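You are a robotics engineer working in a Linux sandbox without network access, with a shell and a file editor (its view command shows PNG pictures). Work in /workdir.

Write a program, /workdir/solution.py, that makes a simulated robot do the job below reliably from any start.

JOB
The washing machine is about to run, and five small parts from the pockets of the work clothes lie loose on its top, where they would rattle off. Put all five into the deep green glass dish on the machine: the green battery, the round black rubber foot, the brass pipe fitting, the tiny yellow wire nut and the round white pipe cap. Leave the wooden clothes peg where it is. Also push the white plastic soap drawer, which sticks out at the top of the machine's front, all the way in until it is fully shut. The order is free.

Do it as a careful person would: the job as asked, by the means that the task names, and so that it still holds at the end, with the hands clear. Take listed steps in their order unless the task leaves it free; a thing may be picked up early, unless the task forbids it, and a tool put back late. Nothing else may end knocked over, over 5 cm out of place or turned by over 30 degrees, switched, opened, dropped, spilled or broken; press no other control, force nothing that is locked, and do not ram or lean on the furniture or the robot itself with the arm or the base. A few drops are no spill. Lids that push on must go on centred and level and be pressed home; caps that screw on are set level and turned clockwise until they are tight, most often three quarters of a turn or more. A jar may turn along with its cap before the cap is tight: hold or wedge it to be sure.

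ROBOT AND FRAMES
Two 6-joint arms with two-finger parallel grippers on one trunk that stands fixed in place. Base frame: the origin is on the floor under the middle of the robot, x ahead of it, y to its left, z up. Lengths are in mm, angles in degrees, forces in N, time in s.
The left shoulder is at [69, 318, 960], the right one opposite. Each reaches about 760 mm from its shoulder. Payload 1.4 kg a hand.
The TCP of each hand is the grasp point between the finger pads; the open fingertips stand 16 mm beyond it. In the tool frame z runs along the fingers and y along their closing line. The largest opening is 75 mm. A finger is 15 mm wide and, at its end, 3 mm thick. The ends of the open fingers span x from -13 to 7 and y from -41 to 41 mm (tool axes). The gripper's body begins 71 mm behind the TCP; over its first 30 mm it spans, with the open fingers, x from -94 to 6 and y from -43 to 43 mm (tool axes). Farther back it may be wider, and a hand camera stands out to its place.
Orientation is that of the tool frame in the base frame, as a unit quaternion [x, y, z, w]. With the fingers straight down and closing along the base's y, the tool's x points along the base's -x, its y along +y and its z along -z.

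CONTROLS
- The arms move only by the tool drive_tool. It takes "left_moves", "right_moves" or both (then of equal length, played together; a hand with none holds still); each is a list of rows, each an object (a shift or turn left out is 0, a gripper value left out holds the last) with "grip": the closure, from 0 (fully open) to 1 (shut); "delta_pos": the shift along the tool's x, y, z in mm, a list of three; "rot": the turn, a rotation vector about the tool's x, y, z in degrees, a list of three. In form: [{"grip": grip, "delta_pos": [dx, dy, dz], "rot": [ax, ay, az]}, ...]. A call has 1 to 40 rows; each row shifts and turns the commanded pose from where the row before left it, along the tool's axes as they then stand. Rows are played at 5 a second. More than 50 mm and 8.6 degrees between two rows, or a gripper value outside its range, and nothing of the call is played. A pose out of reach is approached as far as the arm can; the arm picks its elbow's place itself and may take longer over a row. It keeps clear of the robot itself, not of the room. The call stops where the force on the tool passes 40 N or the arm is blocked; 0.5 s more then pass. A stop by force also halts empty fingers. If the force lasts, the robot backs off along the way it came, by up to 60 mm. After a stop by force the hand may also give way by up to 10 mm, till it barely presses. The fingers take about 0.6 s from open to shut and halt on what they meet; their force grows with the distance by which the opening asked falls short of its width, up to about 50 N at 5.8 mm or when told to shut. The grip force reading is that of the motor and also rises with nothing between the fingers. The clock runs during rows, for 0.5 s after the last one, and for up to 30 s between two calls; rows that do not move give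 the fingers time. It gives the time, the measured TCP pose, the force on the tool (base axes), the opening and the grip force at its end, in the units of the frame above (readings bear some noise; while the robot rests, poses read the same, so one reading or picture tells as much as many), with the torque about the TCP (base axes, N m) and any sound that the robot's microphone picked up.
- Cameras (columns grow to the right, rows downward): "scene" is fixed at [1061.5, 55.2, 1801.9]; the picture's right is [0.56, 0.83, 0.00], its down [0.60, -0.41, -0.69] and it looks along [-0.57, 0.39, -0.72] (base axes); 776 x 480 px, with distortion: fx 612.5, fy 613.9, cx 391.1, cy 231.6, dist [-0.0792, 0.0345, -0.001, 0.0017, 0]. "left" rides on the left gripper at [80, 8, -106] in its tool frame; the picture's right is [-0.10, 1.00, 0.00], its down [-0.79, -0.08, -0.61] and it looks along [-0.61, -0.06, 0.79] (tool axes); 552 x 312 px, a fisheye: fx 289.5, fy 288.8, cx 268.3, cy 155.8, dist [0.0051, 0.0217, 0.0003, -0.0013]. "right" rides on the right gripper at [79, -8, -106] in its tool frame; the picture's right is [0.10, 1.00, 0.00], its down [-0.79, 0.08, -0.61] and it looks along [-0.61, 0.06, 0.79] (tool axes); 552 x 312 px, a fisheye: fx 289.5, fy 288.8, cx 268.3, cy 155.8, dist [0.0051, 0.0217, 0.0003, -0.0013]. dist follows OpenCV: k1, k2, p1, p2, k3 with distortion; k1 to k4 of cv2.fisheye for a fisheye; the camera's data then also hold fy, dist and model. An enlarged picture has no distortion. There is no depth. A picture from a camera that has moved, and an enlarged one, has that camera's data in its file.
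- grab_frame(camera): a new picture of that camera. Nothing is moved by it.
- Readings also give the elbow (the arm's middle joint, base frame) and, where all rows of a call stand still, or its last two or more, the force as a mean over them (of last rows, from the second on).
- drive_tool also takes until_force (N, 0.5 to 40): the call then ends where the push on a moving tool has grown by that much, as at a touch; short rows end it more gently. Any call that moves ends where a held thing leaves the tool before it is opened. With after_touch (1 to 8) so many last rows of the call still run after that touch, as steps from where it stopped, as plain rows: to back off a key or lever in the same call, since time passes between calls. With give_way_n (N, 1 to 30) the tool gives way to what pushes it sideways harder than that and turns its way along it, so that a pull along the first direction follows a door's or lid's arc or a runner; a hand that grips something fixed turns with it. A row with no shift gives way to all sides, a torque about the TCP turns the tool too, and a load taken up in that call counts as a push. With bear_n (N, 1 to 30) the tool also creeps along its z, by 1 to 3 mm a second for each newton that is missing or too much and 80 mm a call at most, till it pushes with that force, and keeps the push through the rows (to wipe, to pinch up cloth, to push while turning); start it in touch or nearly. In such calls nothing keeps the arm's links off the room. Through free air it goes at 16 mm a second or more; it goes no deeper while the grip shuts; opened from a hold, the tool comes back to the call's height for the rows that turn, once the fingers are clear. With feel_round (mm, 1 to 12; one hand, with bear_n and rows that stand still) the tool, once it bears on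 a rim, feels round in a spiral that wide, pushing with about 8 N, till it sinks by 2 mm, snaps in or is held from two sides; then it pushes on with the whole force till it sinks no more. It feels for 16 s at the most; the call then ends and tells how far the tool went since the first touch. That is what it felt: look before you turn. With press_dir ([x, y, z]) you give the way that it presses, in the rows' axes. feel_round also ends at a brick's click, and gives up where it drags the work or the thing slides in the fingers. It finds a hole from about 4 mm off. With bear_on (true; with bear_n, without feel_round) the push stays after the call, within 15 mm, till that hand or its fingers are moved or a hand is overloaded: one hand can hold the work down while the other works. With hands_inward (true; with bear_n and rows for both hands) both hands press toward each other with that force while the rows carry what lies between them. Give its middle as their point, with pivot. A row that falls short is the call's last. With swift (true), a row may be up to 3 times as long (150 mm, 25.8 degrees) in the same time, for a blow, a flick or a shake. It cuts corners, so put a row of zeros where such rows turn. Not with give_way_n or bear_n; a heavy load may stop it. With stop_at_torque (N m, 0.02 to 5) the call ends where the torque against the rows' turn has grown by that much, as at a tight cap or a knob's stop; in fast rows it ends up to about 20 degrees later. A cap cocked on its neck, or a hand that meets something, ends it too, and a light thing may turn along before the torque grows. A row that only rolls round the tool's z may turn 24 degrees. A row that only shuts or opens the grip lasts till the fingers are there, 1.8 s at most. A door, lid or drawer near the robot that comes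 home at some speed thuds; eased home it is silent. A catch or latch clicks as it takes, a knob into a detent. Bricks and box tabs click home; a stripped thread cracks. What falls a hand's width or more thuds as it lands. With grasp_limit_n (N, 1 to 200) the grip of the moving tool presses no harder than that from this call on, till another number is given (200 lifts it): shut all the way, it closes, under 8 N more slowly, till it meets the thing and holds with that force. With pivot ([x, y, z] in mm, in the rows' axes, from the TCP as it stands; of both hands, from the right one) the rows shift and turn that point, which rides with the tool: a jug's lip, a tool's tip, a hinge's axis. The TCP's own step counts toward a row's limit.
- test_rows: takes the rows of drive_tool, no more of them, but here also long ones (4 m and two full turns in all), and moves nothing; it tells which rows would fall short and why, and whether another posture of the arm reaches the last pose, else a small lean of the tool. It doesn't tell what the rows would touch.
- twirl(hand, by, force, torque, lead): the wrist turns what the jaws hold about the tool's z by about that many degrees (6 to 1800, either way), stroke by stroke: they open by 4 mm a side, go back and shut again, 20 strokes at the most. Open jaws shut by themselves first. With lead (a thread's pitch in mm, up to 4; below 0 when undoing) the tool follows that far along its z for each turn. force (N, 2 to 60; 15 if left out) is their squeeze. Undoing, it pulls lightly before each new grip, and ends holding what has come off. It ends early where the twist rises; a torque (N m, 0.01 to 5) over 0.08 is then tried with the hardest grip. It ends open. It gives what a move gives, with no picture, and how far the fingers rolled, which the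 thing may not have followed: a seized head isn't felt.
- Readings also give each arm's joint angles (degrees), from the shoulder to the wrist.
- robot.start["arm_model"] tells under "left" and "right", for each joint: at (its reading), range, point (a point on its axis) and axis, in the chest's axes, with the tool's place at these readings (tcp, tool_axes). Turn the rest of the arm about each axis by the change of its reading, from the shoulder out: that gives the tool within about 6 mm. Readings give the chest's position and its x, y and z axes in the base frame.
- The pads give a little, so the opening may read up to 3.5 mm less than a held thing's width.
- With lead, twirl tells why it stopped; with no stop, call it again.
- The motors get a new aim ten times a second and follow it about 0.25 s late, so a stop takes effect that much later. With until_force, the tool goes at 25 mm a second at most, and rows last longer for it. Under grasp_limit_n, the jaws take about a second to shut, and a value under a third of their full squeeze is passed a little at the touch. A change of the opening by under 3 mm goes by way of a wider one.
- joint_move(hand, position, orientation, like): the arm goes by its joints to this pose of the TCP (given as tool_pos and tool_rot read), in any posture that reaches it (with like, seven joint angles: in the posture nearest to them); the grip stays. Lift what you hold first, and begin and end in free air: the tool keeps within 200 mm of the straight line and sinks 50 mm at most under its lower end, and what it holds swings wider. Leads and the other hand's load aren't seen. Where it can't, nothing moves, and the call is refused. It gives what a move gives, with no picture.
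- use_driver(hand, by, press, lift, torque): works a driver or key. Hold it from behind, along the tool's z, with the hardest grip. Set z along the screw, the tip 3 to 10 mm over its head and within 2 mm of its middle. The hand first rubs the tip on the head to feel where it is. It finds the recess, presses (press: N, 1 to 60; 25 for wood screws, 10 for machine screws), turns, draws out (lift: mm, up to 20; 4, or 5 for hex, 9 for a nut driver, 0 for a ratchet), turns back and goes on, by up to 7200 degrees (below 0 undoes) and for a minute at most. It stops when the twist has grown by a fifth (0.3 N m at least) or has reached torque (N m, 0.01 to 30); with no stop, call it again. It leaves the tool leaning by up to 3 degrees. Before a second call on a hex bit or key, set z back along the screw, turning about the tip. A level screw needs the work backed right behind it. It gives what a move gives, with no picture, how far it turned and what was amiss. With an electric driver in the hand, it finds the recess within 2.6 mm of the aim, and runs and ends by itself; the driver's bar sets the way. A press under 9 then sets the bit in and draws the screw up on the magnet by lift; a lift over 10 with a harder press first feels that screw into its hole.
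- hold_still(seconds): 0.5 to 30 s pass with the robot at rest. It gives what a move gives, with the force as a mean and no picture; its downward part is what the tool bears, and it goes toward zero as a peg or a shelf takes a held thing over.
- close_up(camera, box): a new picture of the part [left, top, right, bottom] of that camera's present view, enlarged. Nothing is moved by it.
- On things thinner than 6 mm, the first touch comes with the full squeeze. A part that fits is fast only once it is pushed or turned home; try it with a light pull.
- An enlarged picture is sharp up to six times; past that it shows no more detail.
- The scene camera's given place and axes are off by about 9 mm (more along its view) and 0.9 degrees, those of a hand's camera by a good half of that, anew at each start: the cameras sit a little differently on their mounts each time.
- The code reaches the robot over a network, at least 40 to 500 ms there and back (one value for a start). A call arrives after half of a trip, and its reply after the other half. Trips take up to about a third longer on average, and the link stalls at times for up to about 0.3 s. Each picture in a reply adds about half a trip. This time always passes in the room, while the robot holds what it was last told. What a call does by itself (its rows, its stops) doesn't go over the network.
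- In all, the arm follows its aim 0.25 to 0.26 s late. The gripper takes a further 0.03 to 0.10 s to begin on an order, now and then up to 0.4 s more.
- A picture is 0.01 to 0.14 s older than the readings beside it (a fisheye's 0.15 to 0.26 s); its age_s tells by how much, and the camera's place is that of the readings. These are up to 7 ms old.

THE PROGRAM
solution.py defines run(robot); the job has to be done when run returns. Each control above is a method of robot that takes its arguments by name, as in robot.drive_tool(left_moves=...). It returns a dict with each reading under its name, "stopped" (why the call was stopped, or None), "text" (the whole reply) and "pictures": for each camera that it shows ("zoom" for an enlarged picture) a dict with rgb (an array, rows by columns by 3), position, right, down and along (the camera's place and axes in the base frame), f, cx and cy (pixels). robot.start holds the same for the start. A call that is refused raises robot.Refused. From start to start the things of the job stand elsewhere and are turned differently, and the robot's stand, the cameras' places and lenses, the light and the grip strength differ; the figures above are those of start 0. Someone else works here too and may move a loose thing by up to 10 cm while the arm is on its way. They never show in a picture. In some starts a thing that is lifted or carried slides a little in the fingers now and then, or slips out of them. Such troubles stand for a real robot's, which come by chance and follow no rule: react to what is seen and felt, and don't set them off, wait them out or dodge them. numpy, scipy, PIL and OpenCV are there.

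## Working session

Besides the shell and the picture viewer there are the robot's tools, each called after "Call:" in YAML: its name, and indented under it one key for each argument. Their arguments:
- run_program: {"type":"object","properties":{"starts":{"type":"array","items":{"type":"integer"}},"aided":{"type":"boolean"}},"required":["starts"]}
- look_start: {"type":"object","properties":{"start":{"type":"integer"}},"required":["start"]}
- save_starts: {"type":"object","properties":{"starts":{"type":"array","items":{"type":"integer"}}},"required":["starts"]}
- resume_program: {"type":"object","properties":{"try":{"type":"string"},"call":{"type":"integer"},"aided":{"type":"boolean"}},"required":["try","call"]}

Start 0 reads:
t: 0.0
left_tool_pos: [188.2, 626.0, 882.2]
left_tool_rot: [-0.001, 1.0, -0.001, -0.004]
left_force: [0.4, 0.9, 0.0]
left_ft_torque: [0.02, 0.0, 0.01]
left_grip_width: 75.0
left_grip_force: 0.1
left_joint angles: [-62.0, 24.6, 0.0, 97.1, 58.6, 90.4, -61.9]
left_elbow: [120.3, 416.4, 1199.1]
right_tool_pos: [397.4, -300.9, 883.5]
right_tool_rot: [-0.003, 1.0, -0.003, 0.002]
right_force: [-0.4, 0.7, 0.9]
right_ft_torque: [0.01, 0.02, -0.03]
right_grip_width: 74.9
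right_grip_force: 0.0
right_joint angles: [0.1, 26.8, 0.0, 93.5, 59.6, 90.4, -0.3]
right_elbow: [201.6, -299.3, 1197.4]
chest position: [-0.0, 0.1, 959.9]
chest axes: [[1.0, 0.0, 0.0], [0.0, 1.0, 0.0], [0.0, 0.0, 1.0]]
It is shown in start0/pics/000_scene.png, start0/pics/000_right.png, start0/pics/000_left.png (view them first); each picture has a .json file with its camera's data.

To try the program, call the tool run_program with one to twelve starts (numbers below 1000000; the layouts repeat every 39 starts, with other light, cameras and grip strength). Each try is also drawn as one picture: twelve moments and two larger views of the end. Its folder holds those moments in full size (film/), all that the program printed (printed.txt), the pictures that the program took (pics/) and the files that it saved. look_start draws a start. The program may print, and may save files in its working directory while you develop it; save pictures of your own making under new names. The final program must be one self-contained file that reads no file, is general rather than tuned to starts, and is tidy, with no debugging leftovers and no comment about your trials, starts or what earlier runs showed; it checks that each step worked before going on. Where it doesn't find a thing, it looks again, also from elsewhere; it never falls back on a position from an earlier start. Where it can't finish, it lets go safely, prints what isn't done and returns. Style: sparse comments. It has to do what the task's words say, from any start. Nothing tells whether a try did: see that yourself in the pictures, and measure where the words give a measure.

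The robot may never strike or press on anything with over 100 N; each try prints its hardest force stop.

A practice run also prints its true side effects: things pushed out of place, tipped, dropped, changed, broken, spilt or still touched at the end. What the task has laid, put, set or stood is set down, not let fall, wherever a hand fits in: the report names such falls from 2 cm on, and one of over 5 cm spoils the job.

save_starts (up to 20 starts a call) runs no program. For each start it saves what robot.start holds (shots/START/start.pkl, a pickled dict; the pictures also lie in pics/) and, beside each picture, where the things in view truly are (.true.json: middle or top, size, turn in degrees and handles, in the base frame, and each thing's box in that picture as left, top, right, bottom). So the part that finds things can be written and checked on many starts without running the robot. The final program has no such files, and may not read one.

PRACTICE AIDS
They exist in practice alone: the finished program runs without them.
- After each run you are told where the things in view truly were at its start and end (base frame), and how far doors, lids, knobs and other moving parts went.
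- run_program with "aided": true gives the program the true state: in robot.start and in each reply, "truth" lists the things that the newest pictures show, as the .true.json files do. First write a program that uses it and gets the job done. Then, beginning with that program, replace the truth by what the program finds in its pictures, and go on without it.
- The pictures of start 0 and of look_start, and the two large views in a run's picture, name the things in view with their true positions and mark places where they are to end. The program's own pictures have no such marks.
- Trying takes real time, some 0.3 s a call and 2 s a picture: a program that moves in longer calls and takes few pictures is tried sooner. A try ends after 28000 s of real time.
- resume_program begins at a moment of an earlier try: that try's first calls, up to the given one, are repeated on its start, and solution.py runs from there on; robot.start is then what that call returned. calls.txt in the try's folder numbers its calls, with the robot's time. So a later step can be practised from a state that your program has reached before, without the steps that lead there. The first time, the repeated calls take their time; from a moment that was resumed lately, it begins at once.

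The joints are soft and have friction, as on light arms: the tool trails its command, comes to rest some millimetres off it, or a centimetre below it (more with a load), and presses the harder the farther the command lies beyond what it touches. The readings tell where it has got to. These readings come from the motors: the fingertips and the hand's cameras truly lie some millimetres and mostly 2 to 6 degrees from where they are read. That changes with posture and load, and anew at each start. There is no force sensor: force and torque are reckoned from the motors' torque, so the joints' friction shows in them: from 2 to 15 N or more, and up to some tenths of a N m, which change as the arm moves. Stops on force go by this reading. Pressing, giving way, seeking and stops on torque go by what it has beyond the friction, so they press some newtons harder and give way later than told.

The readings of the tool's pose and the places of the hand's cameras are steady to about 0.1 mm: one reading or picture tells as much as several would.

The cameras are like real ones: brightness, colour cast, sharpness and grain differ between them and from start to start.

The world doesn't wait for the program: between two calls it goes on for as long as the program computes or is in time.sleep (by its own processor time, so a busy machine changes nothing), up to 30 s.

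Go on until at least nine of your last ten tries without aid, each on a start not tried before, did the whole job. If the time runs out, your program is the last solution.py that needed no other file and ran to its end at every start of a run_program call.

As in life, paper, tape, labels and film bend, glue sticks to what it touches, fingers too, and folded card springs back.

```bash
cd /workdir; ls -laR . | head -50; cat start0/pics/*.json; nproc; python3 -c "import cv2, scipy, numpy; print(cv2.__version__, scipy.__version__, numpy.__version__)"; pip list 2>/dev/null | head -50
```

```text
.:
total 16
drwxr-xr-x  4 agent agent 4096 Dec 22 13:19 .
drwxr-xr-x 22 root  root  4096 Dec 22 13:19 ..
drwxr-xr-x  2 agent agent 4096 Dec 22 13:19 pics
drwxr-xr-x  3 agent agent 4096 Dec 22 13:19 start0

./pics:
total 8
drwxr-xr-x 2 agent agent 4096 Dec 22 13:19 .
drwxr-xr-x 4 agent agent 4096 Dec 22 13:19 ..

./start0:
total 12
drwxr-xr-x 3 agent agent 4096 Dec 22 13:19 .
drwxr-xr-x 4 agent agent 4096 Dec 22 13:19 ..
drwxr-xr-x 2 agent agent 4096 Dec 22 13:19 pics

./start0/pics:
total 864
drwxr-xr-x 2 agent agent   4096 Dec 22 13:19 .
drwxr-xr-x 3 agent agent   4096 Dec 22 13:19 ..
-rw-r--r-- 1 agent agent    272 Jan  1  1970 000_left.json
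-rw-r--r-- 1 agent agent 192027 Jan  1  1970 000_left.png
-rw-r--r-- 1 agent agent    271 Jan  1  1970 000_right.json
-rw-r--r-- 1 agent agent 201484 Jan  1  1970 000_right.png
-rw-r--r-- 1 agent agent    272 Jan  1  1970 000_scene.json
-rw-r--r-- 1 agent agent 463043 Jan  1  1970 000_scene.png
{"position": [107.7, 633.2, 989.7], "right": [0.0963, 0.9953, -0.0024], "down": [0.791, -0.0751, 0.6071], "along": [0.6041, -0.0603, -0.7947], "f": 289.5, "cx": 268.3, "cy": 155.8, "fy": 288.8, "dist": [0.0051, 0.0217, 0.0003, -0.0013], "model": "fisheye", "age_s": 0.189}{"position": [318.6, -308.5, 988.8], "right": [-0.1029, 0.9946, -0.007], "down": [0.784, 0.0854, 0.6149], "along": [0.6123, 0.0578, -0.7885], "f": 289.5, "cx": 268.3, "cy": 155.8, "fy": 288.8, "dist": [0.0051, 0.0217, 0.0003, -0.0013], "model": "fisheye", "age_s": 0.246}{"position": [1061.5, 55.2, 1801.9], "right": [0.563, 0.8265, 0.0], "down": [0.5979, -0.4073, -0.6904], "along": [-0.5706, 0.3887, -0.7234], "f": 612.5, "cx": 391.1, "cy": 231.6, "fy": 613.9, "dist": [-0.0792, 0.0345, -0.001, 0.0017, 0], "model": "radial", "age_s": 0.035}2
4.12.0 1.16.1 2.3.5
```

View /workdir/start0/pics/000_scene.png

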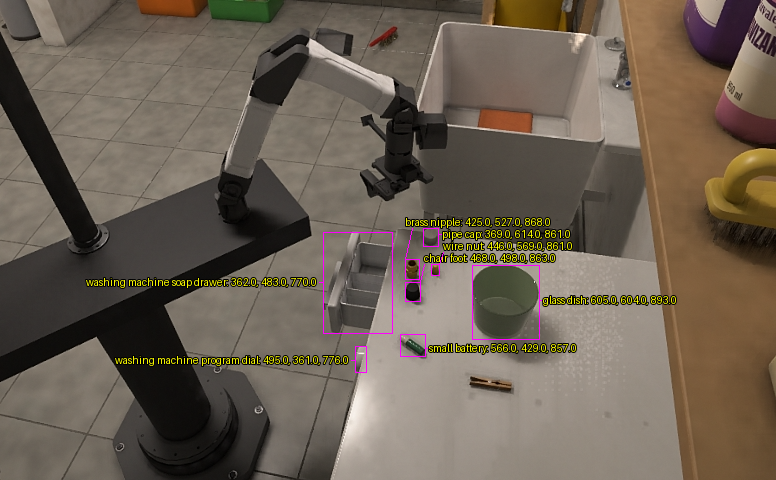

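View /workdir/start0/pics/000_right.png

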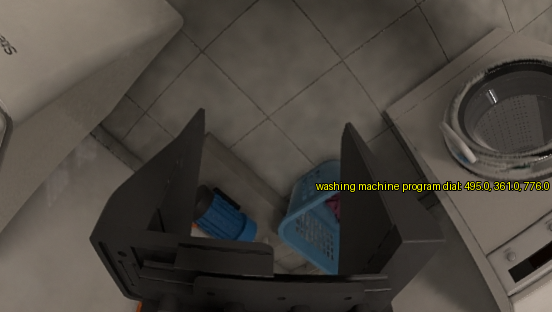

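View /workdir/start0/pics/000_left.png

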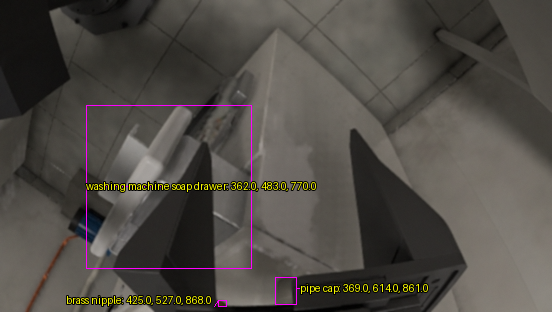

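Call:
save_starts:
  starts: [0,1,2,3,4,5,6,7,8,9,10,11,12,13,14,15,16,17,18,19]

```text
shots/0: start.pkl, pics/000_scene.true.json, pics/000_right.true.json, pics/000_left.true.json
shots/1: start.pkl, pics/000_scene.true.json, pics/000_right.true.json, pics/000_left.true.json
shots/2: start.pkl, pics/000_scene.true.json, pics/000_right.true.json, pics/000_left.true.json
shots/3: start.pkl, pics/000_scene.true.json, pics/000_right.true.json, pics/000_left.true.json
shots/4: start.pkl, pics/000_scene.true.json, pics/000_right.true.json, pics/000_left.true.json
shots/5: start.pkl, pics/000_scene.true.json, pics/000_right.true.json, pics/000_left.true.json
start 6: the simulator could not run this start; take another
shots/7: start.pkl, pics/000_scene.true.json, pics/000_right.true.json, pics/000_left.true.json
shots/8: start.pkl, pics/000_scene.true.json, pics/000_right.true.json, pics/000_left.true.json
shots/9: start.pkl, pics/000_scene.true.json, pics/000_right.true.json, pics/000_left.true.json
shots/10: start.pkl, pics/000_scene.true.json, pics/000_right.true.json, pics/000_left.true.json
shots/11: start.pkl, pics/000_scene.true.json, pics/000_right.true.json, pics/000_left.true.json
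shots/12: start.pkl, pics/000_scene.true.json, pics/000_right.true.json, pics/000_left.true.json
shots/13: start.pkl, pics/000_scene.true.json, pics/000_right.true.json, pics/000_left.true.json
shots/14: start.pkl, pics/000_scene.true.json, pics/000_right.true.json, pics/000_left.true.json
shots/15: start.pkl, pics/000_scene.true.json, pics/000_right.true.json, pics/000_left.true.json
shots/16: start.pkl, pics/000_scene.true.json, pics/000_right.true.json, pics/000_left.true.json
shots/17: start.pkl, pics/000_scene.true.json, pics/000_right.true.json, pics/000_left.true.json
shots/18: start.pkl, pics/000_scene.true.json, pics/000_right.true.json, pics/000_left.true.json
shots/19: start.pkl, pics/000_scene.true.json, pics/000_right.true.json, pics/000_left.true.json
```

Call:
save_starts:
  starts: [20,21,22,23,24,25,26,27,28,29,30,31,32,33,34,35,36,37,38,39]

```text
shots/20: start.pkl, pics/000_scene.true.json, pics/000_right.true.json, pics/000_left.true.json
shots/21: start.pkl, pics/000_scene.true.json, pics/000_right.true.json, pics/000_left.true.json
shots/22: start.pkl, pics/000_scene.true.json, pics/000_right.true.json, pics/000_left.true.json
shots/23: start.pkl, pics/000_scene.true.json, pics/000_right.true.json, pics/000_left.true.json
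shots/24: start.pkl, pics/000_scene.true.json, pics/000_right.true.json, pics/000_left.true.json
shots/25: start.pkl, pics/000_scene.true.json, pics/000_right.true.json, pics/000_left.true.json
shots/26: start.pkl, pics/000_scene.true.json, pics/000_right.true.json, pics/000_left.true.json
shots/27: start.pkl, pics/000_scene.true.json, pics/000_right.true.json, pics/000_left.true.json
shots/28: start.pkl, pics/000_scene.true.json, pics/000_right.true.json, pics/000_left.true.json
shots/29: start.pkl, pics/000_scene.true.json, pics/000_right.true.json, pics/000_left.true.json
shots/30: start.pkl, pics/000_scene.true.json, pics/000_right.true.json, pics/000_left.true.json
shots/31: start.pkl, pics/000_scene.true.json, pics/000_right.true.json, pics/000_left.true.json
shots/32: start.pkl, pics/000_scene.true.json, pics/000_right.true.json, pics/000_left.true.json
shots/33: start.pkl, pics/000_scene.true.json, pics/000_right.true.json, pics/000_left.true.json
shots/34: start.pkl, pics/000_scene.true.json, pics/000_right.true.json, pics/000_left.true.json
shots/35: start.pkl, pics/000_scene.true.json, pics/000_right.true.json, pics/000_left.true.json
shots/36: start.pkl, pics/000_scene.true.json, pics/000_right.true.json, pics/000_left.true.json
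shots/37: start.pkl, pics/000_scene.true.json, pics/000_right.true.json, pics/000_left.true.json
shots/38: start.pkl, pics/000_scene.true.json, pics/000_right.true.json, pics/000_left.true.json
shots/39: start.pkl, pics/000_scene.true.json, pics/000_right.true.json, pics/000_left.true.json
```

```bash
cd /workdir; ls shots/0 shots/0/pics; cat shots/0/pics/000_scene.true.json; echo; python3 -c "
import pickle,pprint
d=pickle.load(open('shots/0/start.pkl','rb'))
for k,v in d.items():
    if k=='pictures':
        for c,p in v.items(): print(c,{a:(b if a!='rgb' else b.shape) for a,b in p.items()})
    else: print(k,':',v)
"
```

```text
shots/0:
pics
start.pkl

shots/0/pics:
000_left.json
000_left.png
000_left.true.json
000_right.json
000_right.png
000_right.true.json
000_scene.json
000_scene.png
000_scene.true.json
{"time_s": 0.0, "things": [{"name": "small battery", "centre": [566.0, 429.0, 857.0], "size": [50.0, 14.0, 14.0], "yaw": -164.0, "tilt": 0, "foot_top_z": [850.0, 864.0], "box": [400, 334, 425, 356]}, {"name": "glass dish", "centre": [605.0, 604.0, 893.0], "size": [120.0, 114.0, 85.0], "yaw": 113.0, "tilt": 0, "foot_top_z": [850.0, 935.0], "box": [472, 265, 539, 339]}, {"name": "chair foot", "centre": [468.0, 498.0, 863.0], "size": [30.0, 30.0, 26.0], "yaw": 7.0, "tilt": 0, "foot_top_z": [850.0, 876.0], "box": [405, 282, 420, 301]}, {"name": "brass nipple", "centre": [425.0, 527.0, 868.0], "size": [21.0, 18.0, 36.0], "yaw": 43.0, "tilt": 0, "foot_top_z": [850.0, 886.0], "box": [405, 259, 419, 279]}, {"name": "wire nut", "centre": [446.0, 569.0, 861.0], "size": [16.0, 16.0, 22.0], "yaw": -172.0, "tilt": 0, "foot_top_z": [850.0, 872.0], "box": [431, 264, 439, 275]}, {"name": "pipe cap", "centre": [369.0, 614.0, 861.0], "size": [30.0, 30.0, 22.0], "yaw": 4.0, "tilt":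 0, "foot_top_z": [850.0, 872.0], "box": [423, 228, 438, 246]}, {"name": "washing machine soap drawer", "centre": [362.0, 483.0, 770.0], "handles": [[284.0, 412.0, 751.0]], "moves": "slides", "axis": [-0.71, -0.71, 0.0], "now": 100.0, "shut_open": [0.0, 200.0], "box": [323, 232, 392, 333]}, {"name": "washing machine program dial", "centre": [495.0, 361.0, 776.0], "handles": [[494.0, 360.0, 776.0]], "moves": "turns", "axis": [0.71, 0.71, 0.0], "pivot": [503.0, 368.0, 776.0], "now": -0.0, "shut_open": [0.0, 315.0], "box": [355, 346, 366, 372]}]}
stopped : None
text : t: 0.0
left_tool_pos: [188.2, 626.0, 882.2]
left_tool_rot: [-0.001, 1.0, -0.001, -0.004]
left_force: [0.4, 0.9, 0.0]
left_ft_torque: [0.02, 0.0, 0.01]
left_grip_width: 75.0
left_grip_force: 0.1
left_joint angles: [-62.0, 24.6, 0.0, 97.1, 58.6, 90.4, -61.9]
left_elbow: [120.3, 416.4, 1199.1]
right_tool_pos: [397.4, -300.9, 883.5]
right_tool_rot: [-0.003, 1.0, -0.003, 0.002]
right_force: [-0.4, 0.7, 0.9]
right_ft_torque: [0.01, 0.02, -0.03]
right_grip_width: 74.9
right_grip_force: 0.0
right_joint angles: [0.1, 26.8, 0.0, 93.5, 59.6, 90.4, -0.3]
right_elbow: [201.6, -299.3, 1197.4]
chest position: [-0.0, 0.1, 959.9]
chest axes: [[1.0, 0.0, 0.0], [0.0, 1.0, 0.0], [0.0, 0.0, 1.0]]
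t : 0.0
left_tool_pos : [188.2, 626.0, 882.2]
left_tool_rot : [-0.001, 1.0, -0.001, -0.004]
left_force : [0.4, 0.9, 0.0]
left_ft_torque : [0.02, 0.0, 0.01]
left_grip_width : 75.0
left_grip_force : 0.1
left_joint angles : [-62.0, 24.6, 0.0, 97.1, 58.6, 90.4, -61.9]
left_elbow : [120.3, 416.4, 1199.1]
right_tool_pos : [397.4, -300.9, 883.5]
right_tool_rot : [-0.003, 1.0, -0.003, 0.002]
right_force : [-0.4, 0.7, 0.9]
right_ft_torque : [0.01, 0.02, -0.03]
right_grip_width : 74.9
right_grip_force : 0.0
right_joint angles : [0.1, 26.8, 0.0, 93.5, 59.6, 90.4, -0.3]
right_elbow : [201.6, -299.3, 1197.4]
chest position : [-0.0, 0.1, 959.9]
chest axes : [[1.0, 0.0, 0.0], [0.0, 1.0, 0.0], [0.0, 0.0, 1.0]]
scene {'position': array([1061.5,   55.2, 1801.9]), 'right': array([0.563 , 0.8265, 0.    ]), 'down': array([ 0.5979, -0.4073, -0.6904]), 'along': array([-0.5706,  0.3887, -0.7234]), 'f': 612.5, 'cx': 391.1, 'cy': 231.6, 'fy': 613.9, 'dist': array([-0.0792,  0.0345, -0.001 ,  0.0017,  0.    ]), 'model': 'radial', 'age_s': 0.035, 'rgb': (480, 776, 3)}
right {'position': array([ 318.6, -308.5,  988.8]), 'right': array([-0.1029,  0.9946, -0.007 ]), 'down': array([0.784 , 0.0854, 0.6149]), 'along': array([ 0.6123,  0.0578, -0.7885]), 'f': 289.5, 'cx': 268.3, 'cy': 155.8, 'fy': 288.8, 'dist': array([ 0.0051,  0.0217,  0.0003, -0.0013]), 'model': 'fisheye', 'age_s': 0.246, 'rgb': (312, 552, 3)}
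left {'position': array([107.7, 633.2, 989.7]), 'right': array([ 0.0963,  0.9953, -0.0024]), 'down': array([ 0.791 , -0.0751,  0.6071]), 'along': array([ 0.6041, -0.0603, -0.7947]), 'f': 289.5, 'cx': 268.3, 'cy': 155.8, 'fy': 288.8, 'dist': array([ 0.0051,  0.0217,  0.0003, -0.0013]), 'model': 'fisheye', 'age_s': 0.189, 'rgb': (312, 552, 3)}
arm_model : {'left': {'at': [-62.0, 24.63, 0.0, 97.07, 58.6, 90.37, -61.9], 'range': [[-148.0, 173.0], [-88.0, 118.0], [0.0, 0.0], [2.0, 175.0], [-88.0, 88.0], [2.0, 178.0], [-118.0, 118.0]], 'point': [[60.0, 300.0, -40.9], [69.4, 317.6, 0.0], [69.4, 317.6, 0.0], [121.1, 414.8, 240.0], [233.7, 626.7, 162.3], [252.1, 661.2, 88.1], [233.2, 626.3, 53.0]], 'axis': [[0.0, 0.0, -1.0], [-0.883, 0.4694, 0.0], [0.0, 0.0, 0.0], [-0.883, 0.4694, 0.0], [-0.883, 0.4694, 0.0], [0.4694, 0.883, -0.0052], [0.0082, 0.0016, 1.0]], 'slides': [False, False, False, False, False, False, False], 'tcp': [188.1, 626.0, -77.7], 'tool_axes': [[-1.0, -0.0018, 0.0082], [-0.0018, 1.0, -0.0016], [-0.0082, -0.0016, -1.0]]}, 'right': {'at': [0.07, 26.81, 0.0, 93.48, 59.56, 90.38, -0.27], 'range': [[-148.0, 173.0], [-88.0, 118.0], [0.0, 0.0], [2.0, 175.0], [-88.0, 88.0], [2.0, 178.0], [-118.0, 118.0]], 'point': [[60.0, -300.0, -40.9], [80.0, -300.0, 0.0], [80.0, -300.0, 0.0], [199.1, -299.8, 235.6], [440.9, -299.5, 163.9], [480.6, -299.5, 90.0], [441.2, -299.8, 54.6]], 'axis': [[0.0, 0.0, 1.0], [-0.0012, 1.0, 0.0], [0.0, 0.0, 0.0], [-0.0012, 1.0, 0.0], [-0.0012, 1.0, 0.0], [-1.0, -0.0012, -0.0027], [0.0027, -0.0066, -1.0]], 'slides': [False, False, False, False, False, False, False], 'tcp': [397.5, -300.9, -76.5], 'tool_axes': [[-1.0, -0.006, -0.0027], [-0.0059, 1.0, -0.0067], [0.0027, -0.0066, -1.0]]}}
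```

```bash
cd /workdir; mkdir -p view; python3 -c "
from PIL import Image, ImageDraw
import os
S=[s for s in range(40) if os.path.exists(f'shots/{s}')]
for k in range(0,len(S),6):
    im=Image.new('RGB',(776*2,480*3))
    for i,s in enumerate(S[k:k+6]):
        if not os.path.exists(f'shots/{s}/pics/000_scene.png'): continue
        a=Image.open(f'shots/{s}/pics/000_scene.png').convert('RGB'); ImageDraw.Draw(a).text((5,5),str(s),fill=(255,255,0))
        im.paste(a,((i%2)*776,(i//2)*480))
    im.save(f'view/sheet{k//6}.png')
"; ls view
```

```text
sheet0.png
sheet1.png
sheet2.png
sheet3.png
sheet4.png
sheet5.png
sheet6.png
```

View /workdir/view/sheet0.png

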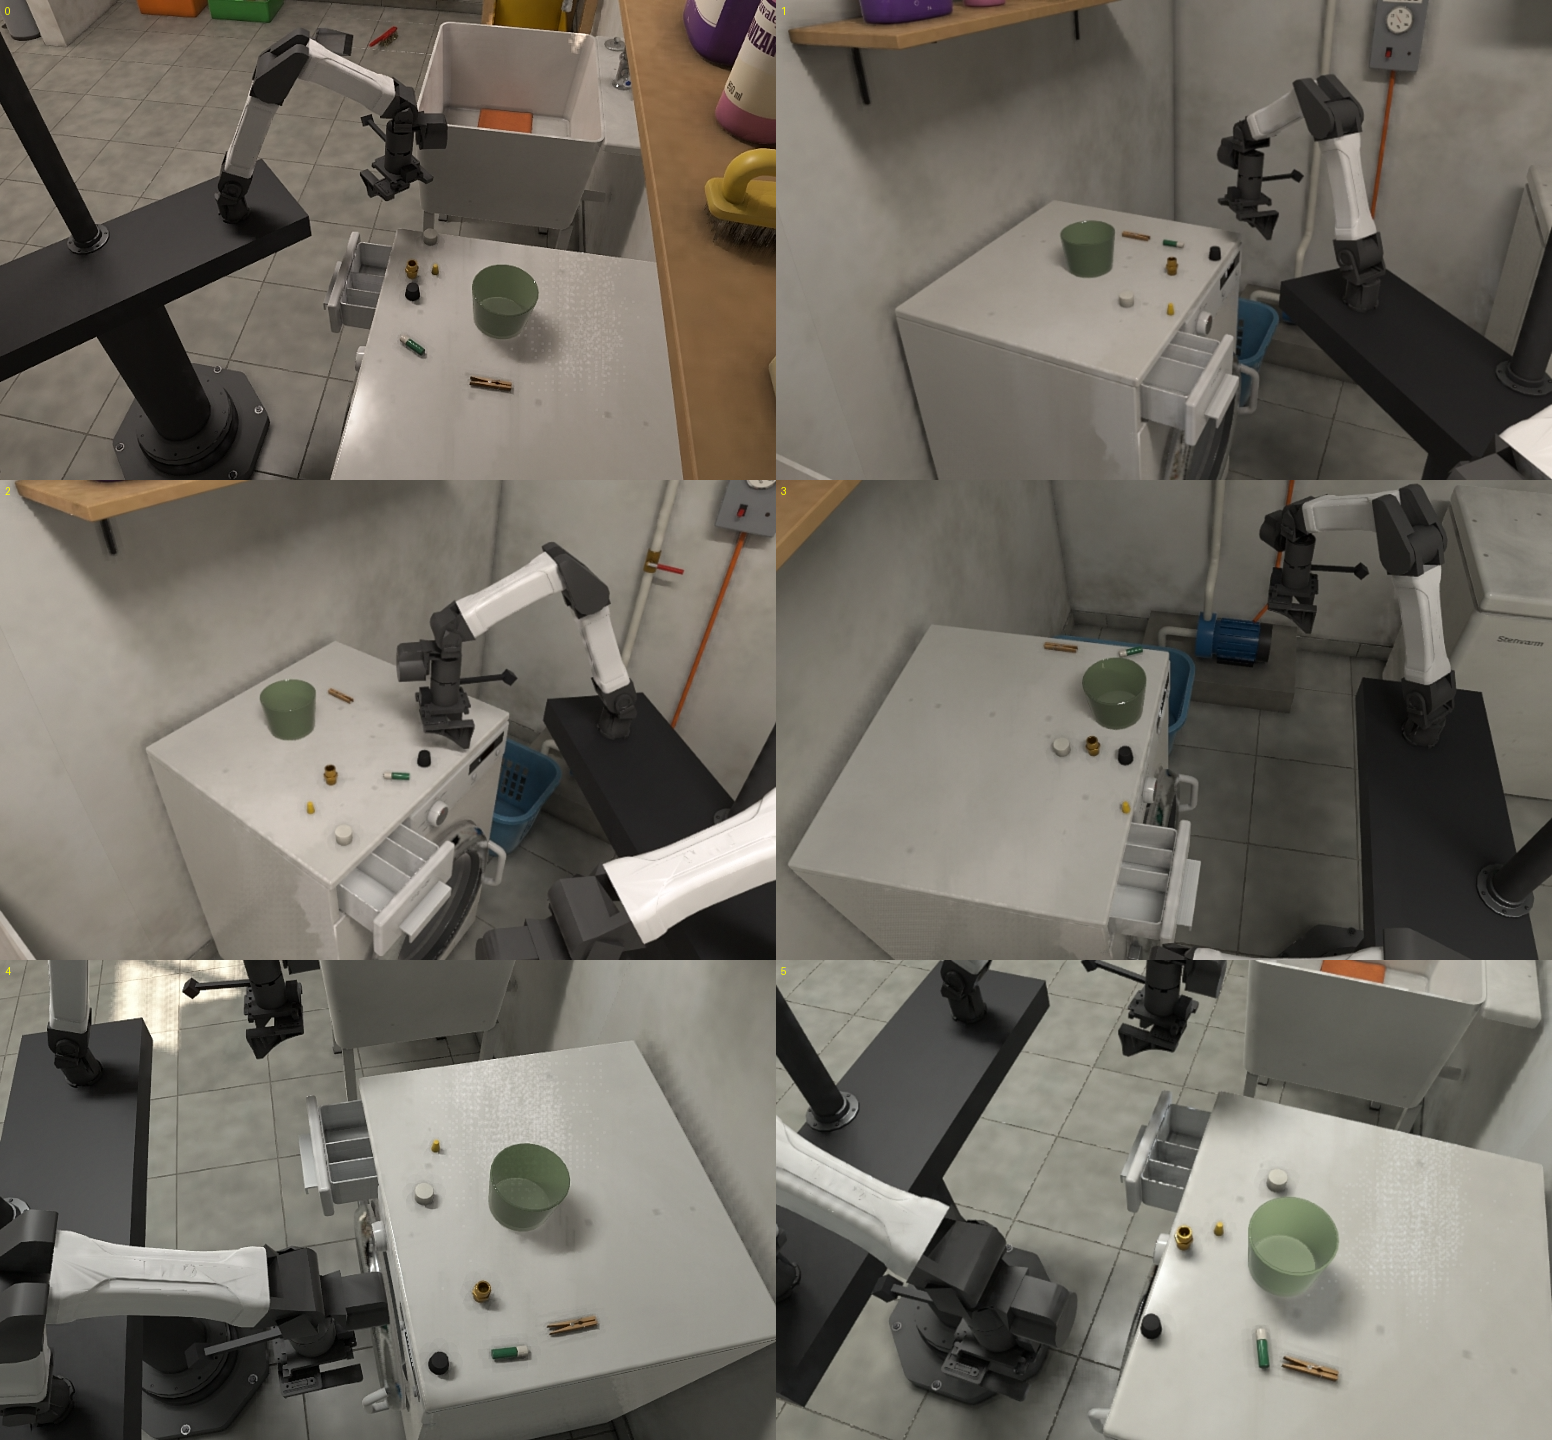

